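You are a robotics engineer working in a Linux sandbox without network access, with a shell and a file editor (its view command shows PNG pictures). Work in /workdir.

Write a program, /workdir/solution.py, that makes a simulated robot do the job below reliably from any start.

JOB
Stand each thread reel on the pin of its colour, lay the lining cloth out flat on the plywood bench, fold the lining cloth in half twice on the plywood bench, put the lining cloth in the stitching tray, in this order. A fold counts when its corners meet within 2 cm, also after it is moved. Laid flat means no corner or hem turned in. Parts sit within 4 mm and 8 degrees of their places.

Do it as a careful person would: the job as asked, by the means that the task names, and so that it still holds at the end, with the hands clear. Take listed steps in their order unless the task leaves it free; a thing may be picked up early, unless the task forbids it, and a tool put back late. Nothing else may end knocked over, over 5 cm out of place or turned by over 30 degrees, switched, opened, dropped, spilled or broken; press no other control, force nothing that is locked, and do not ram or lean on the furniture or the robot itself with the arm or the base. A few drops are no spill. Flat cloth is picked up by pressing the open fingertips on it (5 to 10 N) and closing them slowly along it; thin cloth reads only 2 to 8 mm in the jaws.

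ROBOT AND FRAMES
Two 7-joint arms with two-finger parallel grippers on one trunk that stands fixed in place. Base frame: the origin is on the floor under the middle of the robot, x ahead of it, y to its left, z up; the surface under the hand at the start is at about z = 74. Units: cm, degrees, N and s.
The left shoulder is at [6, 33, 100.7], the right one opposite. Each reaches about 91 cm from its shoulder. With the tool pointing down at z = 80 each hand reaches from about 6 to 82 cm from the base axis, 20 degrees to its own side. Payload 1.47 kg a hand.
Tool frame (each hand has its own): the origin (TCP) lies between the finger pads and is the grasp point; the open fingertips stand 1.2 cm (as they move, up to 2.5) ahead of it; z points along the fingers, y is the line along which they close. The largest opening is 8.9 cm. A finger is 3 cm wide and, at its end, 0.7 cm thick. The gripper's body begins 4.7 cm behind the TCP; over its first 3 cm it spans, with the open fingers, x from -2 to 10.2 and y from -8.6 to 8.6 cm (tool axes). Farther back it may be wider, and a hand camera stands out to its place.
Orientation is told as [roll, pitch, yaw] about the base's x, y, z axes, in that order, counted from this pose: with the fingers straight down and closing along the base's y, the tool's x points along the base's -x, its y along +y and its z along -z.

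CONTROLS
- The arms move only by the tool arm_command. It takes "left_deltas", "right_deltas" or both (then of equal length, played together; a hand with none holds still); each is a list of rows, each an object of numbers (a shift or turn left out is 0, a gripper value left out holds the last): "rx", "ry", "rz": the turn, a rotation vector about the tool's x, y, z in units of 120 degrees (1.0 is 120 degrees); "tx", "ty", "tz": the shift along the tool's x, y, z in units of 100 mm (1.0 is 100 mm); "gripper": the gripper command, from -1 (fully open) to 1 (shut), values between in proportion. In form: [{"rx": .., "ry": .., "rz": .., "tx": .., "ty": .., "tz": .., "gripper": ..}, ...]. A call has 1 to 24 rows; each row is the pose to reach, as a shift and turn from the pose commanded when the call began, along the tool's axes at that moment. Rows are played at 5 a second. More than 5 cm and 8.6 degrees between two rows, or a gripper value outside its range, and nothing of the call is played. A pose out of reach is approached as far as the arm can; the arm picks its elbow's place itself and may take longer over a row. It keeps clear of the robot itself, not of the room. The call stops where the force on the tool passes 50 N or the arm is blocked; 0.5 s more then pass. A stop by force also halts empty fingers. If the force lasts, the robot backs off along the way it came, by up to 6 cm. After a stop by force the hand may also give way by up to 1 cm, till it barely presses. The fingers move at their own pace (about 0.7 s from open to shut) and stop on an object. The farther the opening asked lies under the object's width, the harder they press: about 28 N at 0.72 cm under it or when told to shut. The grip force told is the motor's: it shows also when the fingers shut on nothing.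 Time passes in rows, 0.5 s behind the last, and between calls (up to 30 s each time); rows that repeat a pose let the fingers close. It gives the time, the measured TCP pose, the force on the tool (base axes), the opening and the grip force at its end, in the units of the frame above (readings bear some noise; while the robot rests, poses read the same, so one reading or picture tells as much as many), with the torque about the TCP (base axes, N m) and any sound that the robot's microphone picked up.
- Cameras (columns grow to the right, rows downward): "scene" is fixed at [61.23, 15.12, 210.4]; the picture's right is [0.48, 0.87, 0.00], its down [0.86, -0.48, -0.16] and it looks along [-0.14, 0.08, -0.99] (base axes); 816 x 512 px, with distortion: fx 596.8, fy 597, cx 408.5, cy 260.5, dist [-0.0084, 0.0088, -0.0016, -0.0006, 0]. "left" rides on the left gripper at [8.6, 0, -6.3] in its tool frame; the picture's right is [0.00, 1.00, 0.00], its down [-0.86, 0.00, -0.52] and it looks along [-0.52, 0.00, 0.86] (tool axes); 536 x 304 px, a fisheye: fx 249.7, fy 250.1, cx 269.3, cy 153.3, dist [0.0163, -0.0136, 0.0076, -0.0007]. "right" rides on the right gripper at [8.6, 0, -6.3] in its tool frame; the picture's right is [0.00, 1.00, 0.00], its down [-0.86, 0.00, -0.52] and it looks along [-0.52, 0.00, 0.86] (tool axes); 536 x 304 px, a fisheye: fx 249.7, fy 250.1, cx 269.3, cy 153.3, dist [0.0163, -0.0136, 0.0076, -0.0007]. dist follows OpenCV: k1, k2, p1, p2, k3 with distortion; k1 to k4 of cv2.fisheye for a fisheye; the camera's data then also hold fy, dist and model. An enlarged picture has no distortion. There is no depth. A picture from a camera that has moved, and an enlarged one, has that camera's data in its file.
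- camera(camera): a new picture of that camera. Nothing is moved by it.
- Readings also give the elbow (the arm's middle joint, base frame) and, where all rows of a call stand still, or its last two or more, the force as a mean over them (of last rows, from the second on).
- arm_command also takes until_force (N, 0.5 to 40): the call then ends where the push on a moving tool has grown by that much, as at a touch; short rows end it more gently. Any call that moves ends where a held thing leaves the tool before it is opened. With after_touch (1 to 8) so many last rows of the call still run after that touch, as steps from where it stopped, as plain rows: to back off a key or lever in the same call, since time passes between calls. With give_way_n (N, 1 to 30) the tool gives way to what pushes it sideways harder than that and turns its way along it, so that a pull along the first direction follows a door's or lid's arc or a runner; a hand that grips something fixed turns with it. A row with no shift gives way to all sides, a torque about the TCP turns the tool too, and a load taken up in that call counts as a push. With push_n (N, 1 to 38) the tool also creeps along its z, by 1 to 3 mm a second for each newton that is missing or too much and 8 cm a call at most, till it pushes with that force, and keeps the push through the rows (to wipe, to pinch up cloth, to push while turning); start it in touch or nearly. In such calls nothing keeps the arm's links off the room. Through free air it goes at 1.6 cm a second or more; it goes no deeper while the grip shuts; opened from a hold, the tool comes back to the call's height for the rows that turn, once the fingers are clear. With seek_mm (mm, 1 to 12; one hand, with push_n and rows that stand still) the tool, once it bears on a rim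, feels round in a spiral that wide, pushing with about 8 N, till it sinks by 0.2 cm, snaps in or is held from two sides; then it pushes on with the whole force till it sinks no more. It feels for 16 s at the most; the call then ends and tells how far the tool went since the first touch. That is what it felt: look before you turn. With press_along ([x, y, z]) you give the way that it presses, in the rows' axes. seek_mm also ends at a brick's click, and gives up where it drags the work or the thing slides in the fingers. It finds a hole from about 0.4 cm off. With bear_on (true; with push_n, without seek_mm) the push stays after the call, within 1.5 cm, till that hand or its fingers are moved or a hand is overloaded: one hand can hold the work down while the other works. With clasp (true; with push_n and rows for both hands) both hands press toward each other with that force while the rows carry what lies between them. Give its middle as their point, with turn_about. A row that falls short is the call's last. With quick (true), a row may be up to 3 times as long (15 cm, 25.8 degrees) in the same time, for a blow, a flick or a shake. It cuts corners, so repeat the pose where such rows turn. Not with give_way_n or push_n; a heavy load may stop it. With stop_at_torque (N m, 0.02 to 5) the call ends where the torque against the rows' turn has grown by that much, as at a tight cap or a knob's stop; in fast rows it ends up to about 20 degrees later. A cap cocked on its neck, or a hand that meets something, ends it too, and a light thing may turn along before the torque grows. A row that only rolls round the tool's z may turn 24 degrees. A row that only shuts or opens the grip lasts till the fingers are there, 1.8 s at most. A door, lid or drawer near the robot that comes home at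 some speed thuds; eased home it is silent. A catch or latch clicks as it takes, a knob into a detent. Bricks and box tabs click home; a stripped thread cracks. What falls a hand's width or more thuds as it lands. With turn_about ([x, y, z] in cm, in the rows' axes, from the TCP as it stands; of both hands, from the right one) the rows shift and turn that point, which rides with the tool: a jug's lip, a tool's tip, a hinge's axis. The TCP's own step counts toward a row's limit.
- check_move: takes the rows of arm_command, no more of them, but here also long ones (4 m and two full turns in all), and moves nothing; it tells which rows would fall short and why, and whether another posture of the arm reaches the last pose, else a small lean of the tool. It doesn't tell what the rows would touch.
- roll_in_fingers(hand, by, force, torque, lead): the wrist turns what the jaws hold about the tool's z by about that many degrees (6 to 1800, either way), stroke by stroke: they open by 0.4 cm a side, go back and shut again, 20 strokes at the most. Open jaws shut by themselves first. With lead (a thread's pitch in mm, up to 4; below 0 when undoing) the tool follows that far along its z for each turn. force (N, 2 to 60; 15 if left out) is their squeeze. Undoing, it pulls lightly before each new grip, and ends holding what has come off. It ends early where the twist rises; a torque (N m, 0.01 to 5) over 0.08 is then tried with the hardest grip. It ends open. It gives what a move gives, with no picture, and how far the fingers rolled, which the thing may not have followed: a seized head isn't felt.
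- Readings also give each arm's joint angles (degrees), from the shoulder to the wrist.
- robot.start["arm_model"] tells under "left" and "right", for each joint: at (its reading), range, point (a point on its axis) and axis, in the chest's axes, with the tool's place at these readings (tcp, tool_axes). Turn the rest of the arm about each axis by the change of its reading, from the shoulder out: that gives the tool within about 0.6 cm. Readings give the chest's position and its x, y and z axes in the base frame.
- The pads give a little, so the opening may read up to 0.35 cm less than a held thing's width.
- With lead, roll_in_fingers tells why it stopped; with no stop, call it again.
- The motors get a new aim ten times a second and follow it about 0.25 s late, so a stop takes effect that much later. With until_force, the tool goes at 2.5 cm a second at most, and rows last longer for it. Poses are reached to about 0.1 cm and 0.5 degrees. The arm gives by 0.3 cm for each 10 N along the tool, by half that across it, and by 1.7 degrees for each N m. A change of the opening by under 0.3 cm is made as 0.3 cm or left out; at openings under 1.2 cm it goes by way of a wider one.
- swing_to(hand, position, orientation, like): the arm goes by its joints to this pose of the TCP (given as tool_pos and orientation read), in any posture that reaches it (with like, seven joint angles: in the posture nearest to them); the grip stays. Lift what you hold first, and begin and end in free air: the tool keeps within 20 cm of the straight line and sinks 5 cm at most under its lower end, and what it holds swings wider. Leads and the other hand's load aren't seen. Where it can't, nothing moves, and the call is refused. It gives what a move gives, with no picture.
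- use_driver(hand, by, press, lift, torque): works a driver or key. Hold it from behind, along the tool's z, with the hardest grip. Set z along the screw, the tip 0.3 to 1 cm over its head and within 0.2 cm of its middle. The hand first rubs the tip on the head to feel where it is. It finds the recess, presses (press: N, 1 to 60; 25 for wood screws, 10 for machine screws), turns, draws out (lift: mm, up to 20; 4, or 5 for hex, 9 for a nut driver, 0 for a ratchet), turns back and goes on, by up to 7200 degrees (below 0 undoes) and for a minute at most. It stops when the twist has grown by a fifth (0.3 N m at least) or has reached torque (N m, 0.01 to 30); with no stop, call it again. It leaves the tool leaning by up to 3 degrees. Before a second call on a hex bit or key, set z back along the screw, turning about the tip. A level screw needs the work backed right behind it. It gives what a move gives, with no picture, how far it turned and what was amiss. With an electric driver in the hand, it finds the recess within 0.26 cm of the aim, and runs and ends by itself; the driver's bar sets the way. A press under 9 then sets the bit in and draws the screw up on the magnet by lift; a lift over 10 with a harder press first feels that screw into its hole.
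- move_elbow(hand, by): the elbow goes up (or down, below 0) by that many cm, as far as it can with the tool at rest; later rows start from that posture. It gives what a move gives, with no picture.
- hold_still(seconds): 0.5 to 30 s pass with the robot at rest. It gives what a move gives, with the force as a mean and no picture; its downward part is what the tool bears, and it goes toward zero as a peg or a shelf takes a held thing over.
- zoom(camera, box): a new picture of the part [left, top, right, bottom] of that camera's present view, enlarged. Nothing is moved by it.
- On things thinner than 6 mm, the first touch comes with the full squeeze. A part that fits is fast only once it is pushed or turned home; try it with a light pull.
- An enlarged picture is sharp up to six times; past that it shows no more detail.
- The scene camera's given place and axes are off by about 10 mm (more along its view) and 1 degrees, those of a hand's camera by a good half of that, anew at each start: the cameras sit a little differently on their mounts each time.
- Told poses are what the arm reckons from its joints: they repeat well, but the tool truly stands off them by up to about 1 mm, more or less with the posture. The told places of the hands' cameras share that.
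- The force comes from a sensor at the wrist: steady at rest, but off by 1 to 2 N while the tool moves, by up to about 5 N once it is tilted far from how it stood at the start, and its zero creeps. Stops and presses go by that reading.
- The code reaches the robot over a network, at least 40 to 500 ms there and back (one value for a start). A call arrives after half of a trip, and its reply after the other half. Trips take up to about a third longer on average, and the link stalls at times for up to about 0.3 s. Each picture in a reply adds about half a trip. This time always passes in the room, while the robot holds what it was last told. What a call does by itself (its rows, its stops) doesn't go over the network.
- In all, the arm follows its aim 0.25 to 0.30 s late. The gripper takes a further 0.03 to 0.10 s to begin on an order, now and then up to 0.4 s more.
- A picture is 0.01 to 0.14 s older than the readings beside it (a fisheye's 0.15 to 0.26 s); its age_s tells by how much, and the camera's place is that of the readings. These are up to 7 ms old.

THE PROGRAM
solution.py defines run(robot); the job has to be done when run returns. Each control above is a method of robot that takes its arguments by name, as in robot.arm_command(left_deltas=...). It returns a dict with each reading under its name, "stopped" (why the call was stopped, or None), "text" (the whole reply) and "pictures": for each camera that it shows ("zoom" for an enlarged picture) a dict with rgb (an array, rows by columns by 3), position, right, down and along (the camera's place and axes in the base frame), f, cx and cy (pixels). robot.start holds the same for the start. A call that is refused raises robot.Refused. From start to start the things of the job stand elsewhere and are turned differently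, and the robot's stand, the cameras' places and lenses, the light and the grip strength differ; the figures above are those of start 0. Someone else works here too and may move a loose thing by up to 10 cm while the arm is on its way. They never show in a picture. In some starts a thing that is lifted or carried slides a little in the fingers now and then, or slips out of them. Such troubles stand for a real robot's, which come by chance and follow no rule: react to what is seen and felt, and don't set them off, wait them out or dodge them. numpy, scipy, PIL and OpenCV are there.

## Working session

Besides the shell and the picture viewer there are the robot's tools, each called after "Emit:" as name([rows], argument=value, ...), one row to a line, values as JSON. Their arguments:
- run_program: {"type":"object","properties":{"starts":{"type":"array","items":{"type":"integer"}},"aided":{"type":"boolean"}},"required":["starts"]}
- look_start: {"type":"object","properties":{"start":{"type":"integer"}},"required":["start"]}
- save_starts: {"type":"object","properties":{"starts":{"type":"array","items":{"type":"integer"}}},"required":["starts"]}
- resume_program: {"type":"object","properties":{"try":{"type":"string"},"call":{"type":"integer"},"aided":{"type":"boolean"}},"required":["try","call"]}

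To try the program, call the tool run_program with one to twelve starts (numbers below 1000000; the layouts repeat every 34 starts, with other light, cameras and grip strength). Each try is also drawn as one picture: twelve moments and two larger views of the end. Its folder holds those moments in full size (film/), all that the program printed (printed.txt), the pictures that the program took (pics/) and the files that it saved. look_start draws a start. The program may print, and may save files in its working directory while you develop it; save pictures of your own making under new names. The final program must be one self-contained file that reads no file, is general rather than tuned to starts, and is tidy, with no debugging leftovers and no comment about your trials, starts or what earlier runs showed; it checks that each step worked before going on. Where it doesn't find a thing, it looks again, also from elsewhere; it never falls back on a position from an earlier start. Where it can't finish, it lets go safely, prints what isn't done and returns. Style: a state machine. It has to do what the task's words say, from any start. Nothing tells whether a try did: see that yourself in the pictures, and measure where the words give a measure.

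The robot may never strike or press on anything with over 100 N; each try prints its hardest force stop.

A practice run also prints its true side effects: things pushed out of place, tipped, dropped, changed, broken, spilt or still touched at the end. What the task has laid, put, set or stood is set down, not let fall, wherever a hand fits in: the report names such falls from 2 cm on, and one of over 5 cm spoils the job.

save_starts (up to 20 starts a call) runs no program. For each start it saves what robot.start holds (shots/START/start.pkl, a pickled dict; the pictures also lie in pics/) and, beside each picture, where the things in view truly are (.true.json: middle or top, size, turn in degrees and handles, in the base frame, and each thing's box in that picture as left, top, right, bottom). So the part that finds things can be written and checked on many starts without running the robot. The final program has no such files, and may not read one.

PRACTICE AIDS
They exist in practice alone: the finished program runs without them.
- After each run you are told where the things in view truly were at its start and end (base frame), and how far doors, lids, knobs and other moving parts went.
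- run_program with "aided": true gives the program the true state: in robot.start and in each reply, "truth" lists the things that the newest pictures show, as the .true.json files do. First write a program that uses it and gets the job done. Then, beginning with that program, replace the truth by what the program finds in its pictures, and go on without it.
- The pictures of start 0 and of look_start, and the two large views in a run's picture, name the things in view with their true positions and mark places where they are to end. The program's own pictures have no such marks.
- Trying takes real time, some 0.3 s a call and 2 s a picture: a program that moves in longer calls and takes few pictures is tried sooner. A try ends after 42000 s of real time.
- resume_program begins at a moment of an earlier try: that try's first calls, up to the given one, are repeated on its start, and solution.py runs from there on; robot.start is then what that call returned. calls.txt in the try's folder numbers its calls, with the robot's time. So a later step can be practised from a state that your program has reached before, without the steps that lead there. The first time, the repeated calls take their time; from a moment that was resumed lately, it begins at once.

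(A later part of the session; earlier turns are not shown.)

```bash
cd /workdir; ls; wc -l src/*.py; cat src/h_cloth.py
```

```text
__pycache__
build.sh
dev
exp
joints.jsonl
log.txt
old
pics
runs
shots
solution.py
src
start0
tmp
    73 src/a_head.py
   224 src/b_arm.py
   283 src/c_body.py
   143 src/d_view.py
   232 src/e_find.py
   142 src/e_outline.py
   245 src/f_world.py
   384 src/g_reels.py
   548 src/h_cloth.py
    58 src/z_main.py
  2332 total


# ---------------------------------------------------------------- states: the cloth

PINCH_OPENING, RIDGE_OPENING = 5.5, 5.0
FINGER_THICKNESS, CORNER_INSET = 0.7, 2.0
OVER_DEPTH, DRAG_DEPTH = 4.4, 6.5  # how much of an edge is swept up to fold it over, and to drag the cloth
ARM_GIVE = 0.035  # cm for each newton
TOUCH = 15.0  # N, ends a move that meets something unforeseen
CLOTH_AREA = CLOTH_SIDES[0] * CLOTH_SIDES[1]
P = dict(edge=1.0, flip=False, near=1.5, depth=4.0, height=2.5, lean=0.0, slack=0.8, drape=True, folddrag=(4.0, 5.0), flat=0.9, overreels=20.0)


@dataclass(frozen=True)
class Pinch:
    """Both fingers pressed on the cloth, to meet at a spot. They move evenly; or one stays on the
    spot, higher by a step, while the other sweeps toward it."""
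    spot: np.ndarray
    sweep: np.ndarray
    opening: float
    force: float = 10.0
    step: float = None

    def pose(self, turn, opening, z):
        if self.step is None:
            return turn.touching(at(self.spot, z), opening)
        tip = math.degrees(math.asin(self.step / (max(opening, 2.0) + 2 * FINGER_THICKNESS)))
        return turn.leaning(tip * self.sweep).touching(at(self.spot - opening / 2 * self.sweep, z), opening)

    @staticmethod
    def at_side(corners, k, depth, step):
        """The pinch that sweeps up all layers of a folded cloth at the middle of a side."""
        inward = across(unit(corners[k - 3] - corners[k]))
        return Pinch(side_middles(corners)[k] + depth * inward, inward, depth + 1.5, 20.0, step)


def side_middles(corners):
    return (corners + np.roll(corners, -1, 0)) / 2


def rectangle(low, high):
    return np.array([low, (high[0], low[1]), high, (low[0], high[1])], float)


def filling(low, high):
    """Points all over a rectangle."""
    return np.stack(np.meshgrid(*np.linspace(low, high, 15).T), -1).reshape(-1, 2)


def trail(hang, first, last):
    """Runs and heights by which a hanging cloth is begun to be laid down: it is dragged when its
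    hem first touches, so that this trails, and again at last."""
    touch = hang + first + last
    return [(touch + 1.5, hang + 1.5), (touch - 1.5, hang - 1.5), (touch - 1.5 - first, hang - 3.5)]


def drape(hang, edge):
    """The same for a cloth that is let down beyond the bench's edge and drawn up over it."""
    return [(edge + 2.5, hang + 2.0), (edge + 2.5, hang - 5.5), (edge - 0.45 * hang, 0.58 * hang)]


def distinct(frames, costs, count):
    """The numbers of the cheapest frames that differ from each other."""
    best = []
    for k in np.argsort(costs)[:600]:
        if len(best) < count and all(length(frames[k].centre - frames[b].centre) + abs(frames[k].yaw - frames[b].yaw) / 4 > 3.2 for b in best):
            best.append(k)
    return best


def legs(routes, first, last=None):
    """The key poses of routes, as legs for all their hands."""
    return [{route.hand: route.keys[k] for route in routes} for k in range(len(routes[0].keys))[first:last]]


def cheapest(plans):
    return min(filter(None, plans), key=total_price, default=[])


class ClothStates:
    """The states that lay the cloth out, fold it and put it in the tray."""

    def begin_cloth(self):
        self.place.heap = []
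        self.fallback = self.recover_cloth
        return self.look_at_cloth

    def look_at_cloth(self):
        """Tells from the cloth's outline how far the job has come, and so what is next."""
        last, self.cloth = self.cloth, self.place.cloth_outline()
        if self.overhangs():
            return self.draw_back
        seen = self.folds_seen()
        if seen is None or seen > self.folds:
            self.folds = self.cloth_steps = 0
            gain = self.cloth.area - (last.area if last else 0.0)
            self.tries["stuck"] = 0 if gain > 0.04 * self.cloth.area else self.tries["stuck"] + 1
            return self.lift_cloth
        self.folds, self.cloth_steps = seen, seen + 1 + (seen == 2 and self.place.in_tray(self.cloth.rim))
        return (self.fold_hanging, self.fold_over, self.drag_to_tray, None)[self.cloth_steps - 1]

    def overhangs(self):
        """Whether the cloth lies spread, with a hem at the bench's front edge."""
        at_edge = (self.cloth.rim[:, 0] < self.place.corner[0] + 1.5).sum() * self.cloth.STEP
        self.tries["draws"] = self.tries["draws"] + 1 if at_edge > 8.0 and self.cloth.area > 0.7 * CLOTH_AREA else 0
        return 0 < self.tries["draws"] < 3

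    def folds_seen(self):
        """How often the cloth is neatly folded, 0 if it lies flat; None if it is neither."""
        sides = self.cloth.sides
        for halved in itertools.product((0, 1), (0, 1)):
            folds = sum(halved)
            wanted = np.tile(np.divide(CLOTH_SIDES, np.exp2(halved)), 2)
            off = min(np.abs(np.roll(sides, k) - wanted).max() for k in (0, 1))
            if max(off, self.cloth.unevenness) < (P["flat"], 2.5, 3.5)[folds]:
                return folds
        return None

    # Taking hold of it and letting go.

    def cloth_routes(self, options, **how):
        if not all(options.values()):
            return []
        if len(options) == 1:
            how["other"] = self.place.parking(OTHER[next(iter(options))]).postures
        return self.body.routes_together(options, PINCH_OPENING, self.place.blocks(), **how)

    def pinch_options(self, hand, pinches, outboard, onward, most_tilt=42):
        """The ways to take one of some pinches and go on, best with the camera outboard; onward
        yields costs and further poses for a pinch and a turn of the tool."""
        grips = []
        tilts = [tilt for tilt in (0, 7, -7, 16, -16, 28, -28, 42, -42) if abs(tilt) <= most_tilt]
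        for (rank, pinch), side, tilt in itertools.product(enumerate(pinches), (90, -90), tilts):
            heading = bearing(pinch.sweep) + side
            turn = self.body.arm[hand].unwound(Pose.tilted(at(pinch.spot, BENCH_Z), heading, tilt))
            grip = pinch.pose(turn, pinch.opening, BENCH_Z)
            grips.append((abs(tilt) + 40 * rank + 10 * (way(heading) @ outboard < 0), [grip.at_height(TRAVEL_Z), grip], (pinch, turn)))
        clear = [route.keys for route in self.body.routes(hand, grips, PINCH_OPENING, self.place.blocks()) if route.room > 0]
        grips = sorted((grip for grip in grips if any(grip[1] is keys for keys in clear)), key=lambda grip: grip[0])
        return [(cost + more, keys + poses, note) for cost, keys, note in grips[:9] for more, poses in onward(*note)]

    def press(self, grips, openings):
        """Puts the fingers down on the cloth. grips: for each hand a pinch and the turn of the
        tool. Returns the poses aimed at, and the height to which each hand has to go for its force."""
        body = self.body

        def poses(z):
            return {hand: pinch.pose(turn, openings[hand], z) for hand, (pinch, turn) in grips.items()}

        if any(body.pose(hand).tips[2] > BENCH_Z + 3.0 for hand in grips):
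            body.move({**poses(BENCH_Z + 1.8), "open": openings}, until_force=TOUCH)
        free = {hand: body.force(hand)[2] for hand in grips}
        body.move(poses(BENCH_Z), speed=4.0)
        return poses(BENCH_Z), {
            hand: BENCH_Z + ARM_GIVE * np.clip(body.force(hand)[2] - free[hand] - pinch.force, -20.0, 10.0 * (pinch.step is None))
            for hand, (pinch, _) in grips.items()}

    def pinch(self, grips):
        """Presses the open fingers on the cloth, shuts them along the bench and eases off."""
        aims, heights = self.press(grips, {hand: pinch.opening for hand, (pinch, _) in grips.items()})
        count = round(4 + 1.4 * max(pinch.opening for pinch, _ in grips.values()))
        tracks = {}
        for hand, (pinch, turn) in grips.items():
            openings = [pinch.opening, *np.linspace(pinch.opening, 0.0, count), 0.0, 0.0]
            tracks[hand] = [(pinch.pose(turn, opening, heights[hand] if opening > 0.3 else BENCH_Z + 0.2), opening)
                            for opening in openings]
        self.holding = {**self.holding, **grips}
        self.body.check(self.body.play(tracks, aims))
        self.note_holds()

    def note_holds(self):
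        self.holding = {hand: grip for hand, grip in self.holding.items() if self.body.opening(hand) > 0.05}

    def approach(self, routes):
        """Goes to the beginning of routes and on down toward the cloth."""
        for hand in set(HANDS) - {route.hand for route in routes}:
            self.place.park(hand)
        for route in sorted(routes, key=lambda route: -route.keys[0].pos[0]):
            self.place.go(route)
        self.body.move({**{route.hand: route.keys[1].raised(7.0) for route in routes},
                        "open": {route.hand: route.note[0].opening for route in routes}})

    def take(self, routes):
        """Pinches the cloth at the beginning of routes. Returns whether all hands hold it."""
        self.approach(routes)
        self.pinch({route.hand: route.note for route in routes})
        return len(self.holding) == len(routes)

    def spread(self, grips):
        """Presses the shut fingers down and opens them along the bench, which draws flat what they held."""
        aims, heights = self.press(grips, dict.fromkeys(grips, 0.0))
        tracks = {}
        for hand, (pinch, turn) in grips.items():
            z = heights[hand]
            steps = [(opening, z) for opening in (0.0, *np.linspace(1.3, pinch.opening, 9))]
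            steps += [(pinch.opening, height) for height in (z, z + 1.0, *np.linspace(z + 4.0, TRAVEL_Z - 2.0, 4))]
            tracks[hand] = [(pinch.pose(turn, opening, height), opening) for opening, height in steps]
        self.holding = {}
        self.body.check(self.body.play(tracks, aims))

    def release(self, down, opened, opening):
        """Opens the fingers slowly on their way from one pose to another, and takes them up."""
        self.holding = {}
        self.body.check(self.body.play({hand: [(down[hand].blend(pose, t), opening * t) for t in (*np.linspace(0.3, 1.0, 5), 1.0, 1.0)]
                                        for hand, pose in opened.items()}))
        self.body.move({**{hand: pose.raised(5.0) for hand, pose in opened.items()}, "speed": 6.0},
                       {hand: pose.at_height(TRAVEL_Z) for hand, pose in opened.items()})

    def trailing(self, hand, goal, back, turn, runs, lean, opening):
        """The poses to lower a hanging cloth by runs and heights to a goal, so that it trails out behind, and to leave it."""
        *high, low, down = [at(goal + run * back, BENCH_Z + height) for run, height in runs]
        poses = [self.body.arm[hand].reaching(point, turn.heading, turn.lean) for point in high]
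        turn = turn.leaning(lean * back)
        opened = turn.touching(down - at((opening / 2 - 0.75) * back, 0.0), opening)
        return poses + [turn.touching(low), turn.touching(down), opened, opened.at_height(TRAVEL_Z)]

    def trail_down(self, routes, speed):
        """Follows routes that end by trailing, till the fingers are down."""
        *hung, touch, drag, low, down, _, _ = legs(routes, 2)
        self.body.move(*hung, {"wait": 1.0}, speed=1.4 * speed)
        self.body.move(touch, drag, low, speed=speed)
        self.body.move(down, until_force=TOUCH)

    # Laying it out.

    def places_to_lay(self, width, aheads=(3.0, 5.5, 8.0, 11.0, 14.0), yaws=range(-20, 21, 4)):
        """Frames for the cloth's near edge, some way ahead of the bench's, between tray and board; the best first."""
        place = self.place
        shape = filling((0.0, -width / 2), (CLOTH_SIDES[int(width < np.mean(CLOTH_SIDES))], width / 2))
        frames = [Frame(place.corner + [ahead, aside], yaw) for ahead in aheads for aside in np.arange(45.0, 95.0) for yaw in yaws]
        points = np.array([frame.place(shape) for frame in frames])
        free = place.bare(np.maximum(points, place.corner + [7.0 * (min(aheads) < 3.0), 0.0])).min(1)
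        costs = (5 * np.maximum(3.0 - free, 0) - 0.3 * np.minimum(free, 7.0) + 0.3 * np.abs(points[..., 0].min(1) - 29.0)
                 + np.array([abs(frame.yaw) / 5 + abs(frame.centre[1]) / 10 for frame in frames]))
        return [frames[k] for k in distinct(frames, costs, 12)]

    def lift_routes(self, tips, hang):
        """Routes on which hands sweep up tips of the cloth and hold it up between them over a place."""
        points = {hand: tip.point for hand, tip in tips.items()}
        middle = self.cloth.rim.mean(0)
        chords = {hand: points.get(OTHER[hand], middle) - points[hand] for hand in tips}
        width = np.clip(length(chords["left"]) - 5.0, 17.0, 30.0) if len(tips) == 2 else 0.0
        options = {}
        for hand, tip in tips.items():
            toward = 1 if (tip.ways[0] - tip.ways[1]) @ chords[hand] > 0 else -1
            along = tip.ways[toward < 0]
            swing = wrap(-90 * SIDE[hand] - bearing(chords[hand])) + wrap(bearing(chords[hand]) - bearing(along))
            end = hang + [0.0, SIDE[hand] * width / 2]
            turned = width / 2 * unit(unit(-chords[hand]) + [0.0, SIDE[hand]])
            midway = (np.mean(list(points.values()), 0) + hang) / 2 + turned

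            def onward(pinch, turn, arm=self.body.arm[hand], swing=swing * (width > 0), midway=midway, end=end):
                for lean in (0.0, 25.0):
                    yield lean / 5, [turn.touching(at(pinch.spot, BENCH_Z + 9.0)),
                                     arm.reaching(at(midway, 102.0), turn.heading + swing / 2, lean * way(arm.outward(midway))),
                                     arm.reaching(at(end, 122.0), turn.heading + swing, lean * way(arm.outward(end)))]

            inward = toward * across(along)
            pinches = [Pinch(tip.point + (CORNER_INSET + skew / 40) * along + P["depth"] * inward, way(skew) @ [inward, along], P["depth"] + 1.5, step=0.0)
                       for skew in (0.0, 40.0)]
            options[hand] = self.pinch_options(hand, pinches, -np.add(*tip.ways), onward)
        return self.cloth_routes(options)

    def lift_choices(self):
        """Yields lists of ways to take the cloth, the best first: by two tips, or else by one."""
        cloth = self.cloth
        pairs = [pair for pair in itertools.combinations(cloth.tips, 2) if length(pair[0].point - pair[1].point) > 17]
        pairs.sort(key=lambda pair: -cloth.worth(*pair) * (P["near"] if max(tip.point[0] for tip in pair) < cloth.rim[:, 0].mean() else 1.0))
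        stuck = self.tries["stuck"] % 4 if cloth.area < 0.8 * CLOTH_AREA else 0
        for pair in pairs[stuck // 2:8] if stuck < 3 else []:
            yield [dict(zip(HANDS, pair)), dict(zip(HANDS, pair[::-1]))]
< truncated lines 298-336 >
... + abs(aside), [here, here, *self.trailing(hand, goal, back, turn, runs, 0.0, 6.0)]))
        return self.cloth_routes(options, onward=True)

    def lay_cloth(self):
        """Lowers the hanging cloth while drawing it along, so that the side that was up stays up, and
        lets the held hem go just over the bench, where it can spring open."""
        body = self.body
        self.note_holds()
        if not self.holding:
            return self.recover_cloth
        for hand in set(HANDS) - set(self.holding):
            self.place.park(hand)
        held = length(body.pose("left").tips - body.pose("right").tips) - P["slack"] if len(self.holding) == 2 else 0.0
        frames = self.places_to_lay(np.clip(held + 2 * CORNER_INSET, *CLOTH_SIDES))
        widths = sorted({min(held, side + 1.0 - 2 * CORNER_INSET) for side in CLOTH_SIDES}, reverse=True)
        behind = sum(way(bearing(pinch.sweep) + body.pose(hand).heading - turn.heading)[0] for hand, (pinch, turn) in self.holding.items())
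        ways = [(frame, widths[0], False, (6.0, 3.0)) for more in (0.0, 1.0, 2.0) if held > 29.0 and (behind >= 0 or P["flip"])
                for frame in self.places_to_lay(np.clip(held + 2 * CORNER_INSET, *CLOTH_SIDES), [P["edge"] + more - 3.0], (-4, 0, 4))[:2]]
        ways += [(frame, width, away, drags) for width in widths for away in (behind < 0, behind >= 0) for frame in frames[:8]
                 for drags in ((6.0, 3.0), (4.0, 0.0))]
        ways += [(frame, widths[-1], False, (0.0, -6.0)) for frame in frames]
        routes = next(filter(None, (self.lay_routes(*how) for how in ways)), None)
        if not routes:
            raise Setback("there is no way to lay the lining cloth down")
        self.trail_down(routes, 16.0)
        self.holding = {}
        body.move({"open": {route.hand: 6.0 for route in routes}, "wait": 0.6})
        body.move(*legs(routes, -2))
        return self.look_at_cloth

    def draw_back(self):
        """Presses on the far corners and slides the cloth back onto the bench: a hem that has hung free trails out flat."""
        corners, sides = self.cloth.corners, self.cloth.sides
        k = int(np.argmax(side_middles(corners)[:, 0]))
        along = unit(corners[k - 3] - corners[k])
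        outward = -across(along)
        span = CLOTH_SIDES[int(sides[k] < np.mean(CLOTH_SIDES))]
        slide = (self.place.corner[0] + 4.0 - (corners[[k, k - 3]] - span * outward)[:, 0].min()) * unit(outward + way(0.0))

        def onward(pinch, turn):
            end = pinch.pose(turn, 0.0, BENCH_Z).shifted(slide)
            yield 0.0, [end, end.at_height(TRAVEL_Z)]

        options = {}
        for hand, corner, inward in zip(HANDS, corners[[k - 3, k]], (-along, along)):
            spot = corner + 4.5 * inward - 3.0 * outward
            options[hand] = self.pinch_options(hand, [Pinch(spot, sweep, 0.0, 7.0) for sweep in (along, outward)], outward, onward)
        routes = self.cloth_routes(options)
        if not routes:
            return self.lift_cloth
        self.approach(routes)
        aims, heights = self.press({route.hand: route.note for route in routes}, dict.fromkeys(HANDS, 0.0))
        shares = np.linspace(0.0, 1.0, round(2 + length(slide) / 1.2))
        self.body.check(self.body.play({hand: [(aim.shifted(at(share * slide, heights[hand] - BENCH_Z)), 0.0) for share in (*shares, 1.0)]
                                        for hand, aim in aims.items()}, aims))
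        self.body.move(*legs(routes, -1))
        return self.look_at_cloth

    # Folding it.

    def places_for_strip(self, half, lie):
        """Yields costs, frames and trailing ways for the once folded cloth, whose fold has some bearing now.
        A frame's x runs along it toward the tray. Cheap is what is handy and leads straight into the tray."""
        place = self.place
        shape = np.vstack([filling(-half, half), [(half[0] + 3.0, -2.0), (half[0] + 3.0, 2.0)]])
        frames = [Frame(place.corner + [ahead, aside], yaw) for ahead in np.arange(14.0, 45.0, 2.5)
                  for aside in np.arange(45.0, 100.0, 1.5) for yaw in range(-130, -49, 8)]
        free = place.bare(np.array([frame.place(shape) for frame in frames])).min(1)
        frames, costs = list(itertools.compress(frames, free > 0.3)), 10 * np.maximum(2.5 - free[free > 0.3], 0)
        costs += [self.entries(frame.place([-DRAG_DEPTH, 0.0]), frame.axes[0])[0][0] / 2 + abs(wrap(2 * (frame.yaw - lie))) / 6
                  for frame in frames]
        shoulders = [self.body.arm[hand].shoulder[:2] for hand in HANDS]
        costs += [2 * max(length(frame.place([-DRAG_DEPTH, 0.0]) - shoulders[1]) - 64.0, 0.0) for frame in frames]
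        for side in (1, -1):
            wrists = np.array([frame.place([(end * (half[0] - CORNER_INSET), -side * (half[1] + 6.5)) for end in (-1, 1)]) for frame in frames])
            reach = length(wrists.reshape(-1, 2, 2) - shoulders)
            landing = np.array([frame.place(filling((-half[0], side * half[1]), (half[0], side * (half[1] + 9.0)))) for frame in frames])
            total = (costs + (8 * np.maximum(31.5 - reach, 0) + 3 * np.maximum(reach - 67.0, 0)).sum(1)
                     + 10 * np.maximum(1.0 - place.bare(landing.reshape(-1, 225, 2)).min(1), 0))
            yield from ((total[k], frames[k], side * frames[k].axes[1]) for k in distinct(frames, total, 10))

    def hang_routes(self, pinches, frame, back, half, draped):
        """Routes for both hands to take two pinches, hang the cloth up by them and lay it down in a frame."""
        middle, plans = np.mean([pinch.spot for pinch in pinches], 0), []
        swing = wrap(2 * (frame.yaw - bearing(pinches[1].spot - pinches[0].spot))) / 2
        hang, goal = 2 * half[1] - RIDGE_OPENING / 2 + 0.5, frame.centre - (half[1] - RIDGE_OPENING / 2) * back
        for hands in (HANDS, HANDS[::-1]):
            options = {}
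            for hand, pinch in zip(hands, pinches):
                end = Frame(goal, swing).place(pinch.spot - middle)
                runs = drape(hang, (self.place.corner[0] - end[0]) / back[0]) if draped else trail(hang, *P["folddrag"])
                runs += [(P["folddrag"][1] + 3.0, 3.4), (0.0, 0.5)]

                def onward(pinch, turn, hand=hand, end=end, runs=runs):
                    up = self.body.arm[hand].reaching(at(pinch.spot, BENCH_Z + hang + 2.0), turn.heading, turn.lean)
                    yield 0.0, [up] + self.trailing(hand, end, back, turn.turned(swing, turn.pos), runs, 20.0, 3.5)

                options[hand] = self.pinch_options(hand, [pinch], pinch.spot - middle, onward)
            plans.append(self.cloth_routes(options))
        return cheapest(plans)

    def first_fold_routes(self):
        """Routes to hang the flat cloth up by its middle and lay it down, if possible where the next steps can follow."""
        corners, sides = self.cloth.corners, self.cloth.sides
        choices = []
        for k in (0, 1):
            crease = side_middles(corners)[k::2]
            half, lie = np.array([length(crease[1] - crease[0]) / 2, sides[k::2].mean() / 4]), bearing(crease[1] - crease[0])
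            pinches = [Pinch(end + CORNER_INSET * unit(crease.mean(0) - end), across(way(lie)), RIDGE_OPENING) for end in crease]
            choices += [(cost + 60 * abs(way(lie)[0]) + 25 * (not draped), pinches, frame, back, half, draped)
                        for cost, frame, back in self.places_for_strip(half, lie) for draped in {False, P["drape"] and back[0] < -0.94}]
        choices.sort(key=lambda choice: choice[0])
        for foresight, (_, pinches, frame, back, half, draped) in itertools.product((True, False), choices):
            if not foresight or self.over_routes(frame.place(rectangle(-half, half)), 1, True):
                routes = self.hang_routes(pinches, frame, back, half, draped)
                if routes:
                    return routes
        return []

    def fold_hanging(self):
        """The first fold: hung up by the ends of its middle line, the cloth falls into halves."""
        routes = self.first_fold_routes()
        self.tries["pinches"] += 1
        if not routes or self.tries["pinches"] > 3:
            self.tries["pinches"] = 0
            return self.lift_cloth
        if not self.take(routes):
            self.spread({route.hand: route.note for route in routes})
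            return self.look_at_cloth
        self.folds, self.tries["pinches"] = 1, 0
        self.trail_down(routes, 10.0)
        self.release(*legs(routes, -3, -1), 3.5)
        return self.look_at_cloth

    def over_routes(self, corners, k, foresight):
        """Routes for a hand to take the middle of a strip's end and lay it on the other end; with
        foresight only if the cloth can then be dragged into the tray."""
        pinch, far = Pinch.at_side(corners, k, OVER_DEPTH, 0.17), across(unit(corners[k - 2] - corners[k - 1]))
        goal = side_middles(corners)[k - 2] - (OVER_DEPTH - 0.7) * far
        ahead = unit(goal - pinch.spot)

        def onward(_, turn):
            end = turn.turned(wrap(bearing(far) - bearing(pinch.sweep)), turn.pos)
            opened = end.touching(at(goal, BENCH_Z + 0.7), 3.0)
            yield 0.0, [turn.touching(at(pinch.spot + 0.5 * ahead, BENCH_Z + 2.5)), turn.touching(at(pinch.spot + 8.0 * ahead, BENCH_Z + 10.0)),
                        end.touching(at(goal - 12.0 * ahead, BENCH_Z + 10.0)), end.touching(at(goal - 2.3 * ahead, BENCH_Z + 3.5)),
                        end.touching(at(goal, BENCH_Z + 0.7)), opened, opened.at_height(TRAVEL_Z)]

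        folded = np.array([side_middles(corners)[k - 1], side_middles(corners)[k - 3], corners[k - 2], corners[k - 1]])
        if foresight and not self.drag_routes(folded, 0):
            return []
        return cheapest(self.cloth_routes({hand: self.pinch_options(hand, [pinch], way(0.0), onward, 16)}) for hand in HANDS)

    def fold_over(self):
        """The second fold: the end nearer to the tray is laid on the other, so that the fold faces the tray."""
        corners, sides = self.cloth.corners, self.cloth.sides
        short = int(np.argmin(sides[:2] + sides[2:]))
        ends = sorted((short, short + 2), key=lambda k: length(side_middles(corners)[k] - self.place.tray.centre))
        routes = next(filter(None, (self.over_routes(corners, k, foresight) for foresight in (True, False) for k in ends)), None)
        if not routes:
            return self.lift_cloth
        if not self.take(routes):
            raise Setback("the lining cloth is not in the fingers")
        self.folds, self.crease = 2, -routes[0].note[0].sweep
        up, *over, down, opened, _ = legs(routes, 2)
        self.body.move({**up, "speed": 6.0}, *over, speed=12.0)
        self.body.move(down, until_force=TOUCH)
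        self.release(down, opened, 3.0)
        return self.look_at_cloth

    # Putting it away.

    def entries(self, spot, forward):
        """For the tray's sides: how much a drag from a spot has to turn to come in there, the way out
        over that side, the point outside it to come by, and the side's number; the least turn first."""
        tray, found = self.place.tray, []
        for quarter in range(4):
            back = way(tray.yaw + 90 * quarter)
            gate = tray.place(TRAY_BAY) + (BAY_TO_OUTSIDE[quarter] + 5.5) * back
            chord = bearing(gate - spot)
            turn = abs(wrap(chord - bearing(forward))) + abs(wrap(bearing(-back) - chord))
            found.append((turn + P["overreels"] * (quarter == 1), back, gate, quarter))
        return sorted(found, key=lambda entry: entry[0])

    def drag_routes(self, corners, k):
        """Routes for a hand to take the folded cloth at the middle of a side and drag it over the tray's rim."""
        pinch, bay = Pinch.at_side(corners, k, DRAG_DEPTH, 0.25), self.place.tray.place(TRAY_BAY)
        span = length(side_middles(corners)[k - 2] - side_middles(corners)[k])
        for turning_needed, back, gate, quarter in self.entries(pinch.spot, -pinch.sweep):
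            half, over = TRAY_BAY_HALF[quarter % 2], (SEATED_TOP_Z if quarter == 1 else TRAY_RIM_Z) + 6.5
            goal = bay - (half - DRAG_DEPTH - min(3.0, 2 * half - span - 2.5)) * back
            third = length(gate - pinch.spot) / 3
            curve = BPoly(np.array([pinch.spot, pinch.spot - third * pinch.sweep, gate + third * back, gate])[:, None], [0.0, 1.0])
            path = [(curve(t), BENCH_Z + z, unit(curve(t, 1))) for t, z in zip(np.linspace(0.2, 1.0, 5), (4.0, 4.0, 4.0, 7.0, 10.0))]
            path += [(gate - 7.0 * back, over, -back), (bay + (half - 3.5) * back, over, -back), (goal + 3.0 * back, TRAY_FLOOR_Z + 5.0, -back),
                     (goal - 0.5 * back, TRAY_FLOOR_Z + 4.5, -back), (goal, TRAY_FLOOR_Z + 0.7, -back)]

            def onward(_, turn, path=path, goal=goal, back=back):
                poses = [turn.leaning(-15.0 * pinch.sweep).touching(at(pinch.spot - 0.5 * pinch.sweep, BENCH_Z + 2.5))]
                for point, z, forward in path:
                    leaning = turn.turned(wrap(bearing(forward) - bearing(-pinch.sweep)), turn.pos).leaning(30.0 * forward)
                    poses.append(leaning.touching(at(point, z)))
                opened = poses[-1].touching(at(goal - 2.2 * back, TRAY_FLOOR_Z + 0.7), 5.0)
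                yield 0.0, poses + [opened, opened.at_height(TRAVEL_Z)]

            routes = turning_needed < 130 and cheapest(
                self.cloth_routes({hand: self.pinch_options(hand, [pinch], way(0.0), onward, 16)}) for hand in HANDS)
            if routes:
                return routes
        return []

    def drag_to_tray(self):
        """Drags the folded cloth by its last fold, so that it hangs no more than the rim demands."""
        corners = self.cloth.corners
        routes = self.drag_routes(corners, int(np.argmax(side_middles(corners) @ self.crease)))
        if not routes:
            return self.lift_cloth
        if not self.take(routes):
            raise Setback("the lining cloth is not in the fingers")
        up, *along, down, opened, _ = legs(routes, 2)
        self.body.move({**up, "speed": 6.0}, *along, speed=9.0)
        self.body.move(down, until_force=TOUCH)
        self.release(down, opened, 5.0)
        return self.look_at_cloth

    def recover_cloth(self):
        """After a setback: a hanging cloth is laid down, a low one let go; then hands up and another look."""
        body = self.body
        self.note_holds()
        self.tries["hanging"] += 1
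        if any(body.pose(hand).pos[2] > TRAVEL_Z for hand in self.holding) and self.tries["hanging"] % 3:
            return self.lay_cloth
        if self.holding:
            body.attempt({hand: body.pose(hand).at_height(BENCH_Z + 4.0) for hand in self.holding}, until_force=8)
        body.move({"open": dict.fromkeys(HANDS, PINCH_OPENING), "wait": 0.6})
        self.holding = {}
        for hand in HANDS:
            body.withdraw(hand, TRAVEL_Z, self.place.blocks())
        return self.look_at_cloth
```

```bash
cd /workdir; sed -n 255,305p src/h_cloth.py; cat exp/x10.py; cat exp/dbg.py; cat exp/quick.py; cat build.sh
```

```text
                                     arm.reaching(at(midway, 102.0), turn.heading + swing / 2, lean * way(arm.outward(midway))),
                                     arm.reaching(at(end, 122.0), turn.heading + swing, lean * way(arm.outward(end)))]

            inward = toward * across(along)
            pinches = [Pinch(tip.point + (CORNER_INSET + skew / 40) * along + P["depth"] * inward, way(skew) @ [inward, along], P["depth"] + 1.5, step=0.0)
                       for skew in (0.0, 40.0)]
            options[hand] = self.pinch_options(hand, pinches, -np.add(*tip.ways), onward)
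        return self.cloth_routes(options)

    def lift_choices(self):
        """Yields lists of ways to take the cloth, the best first: by two tips, or else by one."""
        cloth = self.cloth
        pairs = [pair for pair in itertools.combinations(cloth.tips, 2) if length(pair[0].point - pair[1].point) > 17]
        pairs.sort(key=lambda pair: -cloth.worth(*pair) * (P["near"] if max(tip.point[0] for tip in pair) < cloth.rim[:, 0].mean() else 1.0))
        stuck = self.tries["stuck"] % 4 if cloth.area < 0.8 * CLOTH_AREA else 0
        for pair in pairs[stuck // 2:8] if stuck < 3 else []:
            yield [dict(zip(HANDS, pair)), dict(zip(HANDS, pair[::-1]))]
        for tip in sorted(cloth.tips, key=lambda tip: -tip.quality):
            yield [{hand: tip} for hand in HANDS]

    def lift_cloth(self):
        """Takes the cloth by what look like the ends of an edge, holds it up and stretches it."""
        body = self.body
        hang = self.places_to_lay(CLOTH_SIDES[0])[0].place([24.0, 0.0])
        routes = next(filter(None, (cheapest(self.lift_routes(tips, hang) for tips in ways) for ways in self.lift_choices())), None)
        if not routes:
            raise Setback("no hand can take the lining cloth")
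        if not self.take(routes):
            missed = {route.hand: route.note for route in routes if route.hand not in self.holding}
            body.move({hand: body.pose(hand).raised(4.0) for hand in missed})
            self.pinch({hand: (replace(pinch, spot=pinch.spot + 2.0 * unit(self.cloth.rim.mean(0) - pinch.spot)), turn)
                        for hand, (pinch, turn) in missed.items()})
        if len(self.holding) < len(routes):
            raise Setback("the lining cloth is not in the fingers")
        body.move(*legs(routes, 2))
        for route in routes:
            body.raise_elbow(route.hand)
        if len(routes) == 2:
            spare = (np.hypot(*CLOTH_SIDES) - 6.0 - length(routes[0].keys[-1].tips - routes[1].keys[-1].tips)) / 2
            body.attempt({route.hand: route.keys[-1].shifted([0.0, SIDE[route.hand] * spare]) for route in routes}, until_force=2.5)
        return self.lay_cloth

    def lay_routes(self, frame, width, away, drags):
        """Routes to trail the hanging cloth out in a frame, away from the robot or toward it."""
        hem = width + 2 * CORNER_INSET
        span = CLOTH_SIDES[int(hem < np.mean(CLOTH_SIDES))]
        back = frame.axes[0] * (-1 if away else 1)
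        options = {}
        for hand in self.holding:
            arm, here = self.body.arm[hand], self.body.pose(hand)
            goal = frame.place([span - 3.0 if away else 3.0, SIDE[hand] * width / 2])

LIMIT[:]=[2600,3000]
_rng=np.random.default_rng()
_c=lambda *a:a[_rng.integers(len(a))]
_lays=[0]
def draw():
    c=_c
    P.update(depth=c(3.5,4.,4.5),height=c(1.,2.5),edge=c(-.5,1.),slack=c(.3,1.2),flip=c(False,False,True),flat=.9 if _lays[0]<6 else 1.4)
    log('PARAM',P)
draw()
_look=Job.look_at_cloth
def _look2(self):
    n=_look(self)
    if n is None: log('DONE')
    if n==self.fold_hanging and _lays[0]<4: n=self.lift_cloth
    if n==self.draw_back: _lays[0]+=1
    else: draw()
    return n
_look2.__name__='look_at_cloth'
Job.look_at_cloth=_look2
_td=Job.trail_down
def _td2(self,routes,speed):
    _td(self,routes,speed)
    if not self.folds:
        log('  SWEEPS',*[round(wrap(bearing(p.sweep)+self.body.pose(h).heading-t.heading)) for h,(p,t) in self.holding.items()])
Job.trail_down=_td2
MOST_SECONDS=9000


import time as _time, json as _json, traceback as _tb
np.set_printoptions(precision=2,suppress=True,linewidth=200)
_t0=_time.time()
_log=open('log.txt','w')
_n=[0]
LIMIT=[3300,900]
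class _Watchdog(BaseException): pass
_states=[0]; _cloth=[0]
def log(*a): print(*a,file=_log,flush=True)
def truth(b,name): return [t for t in b.readings.get('truth',[]) if t['name']==name]
def cloth_truth(b):
    c=truth(b,'lining cloth')
    return c[0] if c else None
_jl=open('joints.jsonl','w')
_call=Body.call
def _logged(self,control,**a):
    if _time.time()-_t0>LIMIT[0] or _n[0]>LIMIT[1]:
        log('WATCHDOG'); raise _Watchdog()
    _n[0]+=1; before={h:self.joints(h) for h in HANDS}
    try: r=_call(self,control,**a)
    except self.robot.Refused as e:
        log(f'  #{_n[0]} REFUSED',e); raise
    _jl.write(_json.dumps({'n':_n[0],'control':control,'args':a,**{k:v for k,v in r.items() if k not in('pictures',)}})+'\n'); _jl.flush()
    if control in('camera','zoom'):
        log(f"  #{_n[0]} {control} {a['camera']}")
        for p in r['pictures'].values(): p['n']=_n[0]
        return r
    s=f"  #{_n[0]} [{r.get('time_s',0):.1f}s real {_time.time()-_t0:.0f} cpu {_time.process_time():.0f}] {control[:5]} { {k:v for k,v in a.items() if isinstance(v,(int,float))} or ''}"
    for h in HANDS:
        if h+'_deltas' in a or a.get('hand')==h:
            p=self.pose(h); s+=f" {h[0].upper()} {p.pos} h{p.heading:.0f} l{np.round(p.lean)} w{self.opening(h)} F{self.force(h)} T{np.round(np.array(r[h+'_wrist_torque'])@p.axes,2)}"
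            if 'like' in a: s+=f" dq {np.abs(self.joints(h)-before[h]).max():.0f} off {np.abs(self.joints(h)-a['like']).max():.1f}"
    log(s)
    ex=[l for l in r['text'].split('\n') if not l.startswith(('left_','right_','chest','time_s','left joints','right joints','taken','stops so far','hardest'))]
    if ex: log('       ',' '.join(ex)[:260])
    c=cloth_truth(self)
    if c and _cloth[0] and control=='arm_command': log('      C',' '.join(','.join(map(str,p)) for p in c['own_corners']),c['lies_open'],c['top_z'])
    return r
Body.call=_logged
_enter=Job.enter
def _entered(self,state):
    _states[0]+=1
    if _states[0]>600 or _time.time()-_t0>LIMIT[0]:
        log('WATCHDOG'); raise _Watchdog()
    log('STATE',state.__name__,*([self.colour,self.hand,self.tilt,self.spot] if 'reel' in state.__name__ else []))
    try: nxt=_enter(self,state)
    except (Setback,self.body.robot.Refused) as e:
        log('SETBACK',e); raise
    except Exception:
        log('CRASH',_tb.format_exc()); raise
    if state.__name__=='begin_cloth': _cloth[0]=1
    if state.__name__=='look_at_cloth':
        o=self.cloth; c=cloth_truth(self.body)
        log(f'  LOOK #{_n[0]} area {o.area:.0f} sides {o.sides} uneven {o.unevenness:.1f} folds {self.cloth_steps-1 if self.cloth_steps else None} stuck {self.tries["stuck"]}',c and (c['lies_open'],c['own_corners']))
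    if state.__name__ in('survey','begin_cloth'):
        p=self.place
        for c in p.cameras.values(): log('CAM',c.name,c.error)
        log('PLACE',p.corner,p.tray,p.board,p.standing)
        _json.dump({'cams':{c.name:[c.error.tolist(),c.wood.tolist()] for c in p.cameras.values()},'corner':p.corner.tolist(),'tray':[*p.tray.centre,p.tray.yaw],'board':p.board and [*p.board.centre,p.board.yaw]},open('calib.json','w'))
    if state.__name__=='find_reel': log('  LYING',self.lying,self.place.standing.get(self.colour))
    if self.body.readings.get('truth') and 'reel' in state.__name__ and state.__name__ not in('choose_reel','plan_reel'):
        log('  TRUTH',[(*t['centre'],t['tilt']) for t in truth(self.body,'thread reel')])
    return nxt
Job.enter=_entered
_pinch=Job.pinch
def _pinched(self,grips):
    _pinch(self,grips)
    for h,(p,t) in grips.items(): log(f'  PINCH {h} spot {p.spot} in {bearing(p.sweep):.0f} ridge {p.step is None} open {p.opening} F {p.force} h{t.heading:.0f} lean {np.round(t.lean)} -> w {self.body.opening(h)}')
Job.pinch=_pinched
_trail=Job.trail_down
def _trailed(self,routes,speed):
    r=routes[0]; d=r.keys[-3].tips-r.keys[-7].tips
    log(f'  TRAIL hands {len(routes)} dir {bearing(d):.0f} run {length(d[:2]):.0f}',*[f'{r.hand} {r.keys[-3].tips} h{r.keys[-3].heading:.0f} l{np.round(r.keys[-3].lean)}' for r in routes])
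    _trail(self,routes,speed)
Job.trail_down=_trailed
_run=run
def run(robot):
    try: _run(robot)
    except _Watchdog: print('WATCHDOG')

# practice only: stand the loose reels aside instead of pinning them
def _choose(self):
    p=self.place
    for c in COLOURS:
        if self.tries[c]<8 and (c not in p.standing or p.standing[c][1]<p.board.centre[1]-5):
            self.colour=c; self.tries[c]+=1
            if c not in p.standing: return self.find_reel
            for tilt in GRIP_TILTS:
                if not self.reel_route('left',p.standing[c],tilt,REEL_OPENING): continue
                for x in (52,58,46,64,40):
                    s=at([x,p.board.centre[1]+10],79.6)
                    if min(length(s[:2]-t[:2]) for t in p.standing.values())>5 and self.reel_route('left',s,tilt,REEL_OPENING):
                        self.hand,self.tilt,self.spot='left',tilt,s; return self.take_reel
            return self.choose_reel
    return self.begin_cloth
_choose.__name__='choose_reel'
Job.choose_reel=_choose
#!/bin/bash
cd /workdir; cat src/*.py "$@" > solution.py; python -c "import ast;ast.parse(open('/workdir/solution.py').read())"
```

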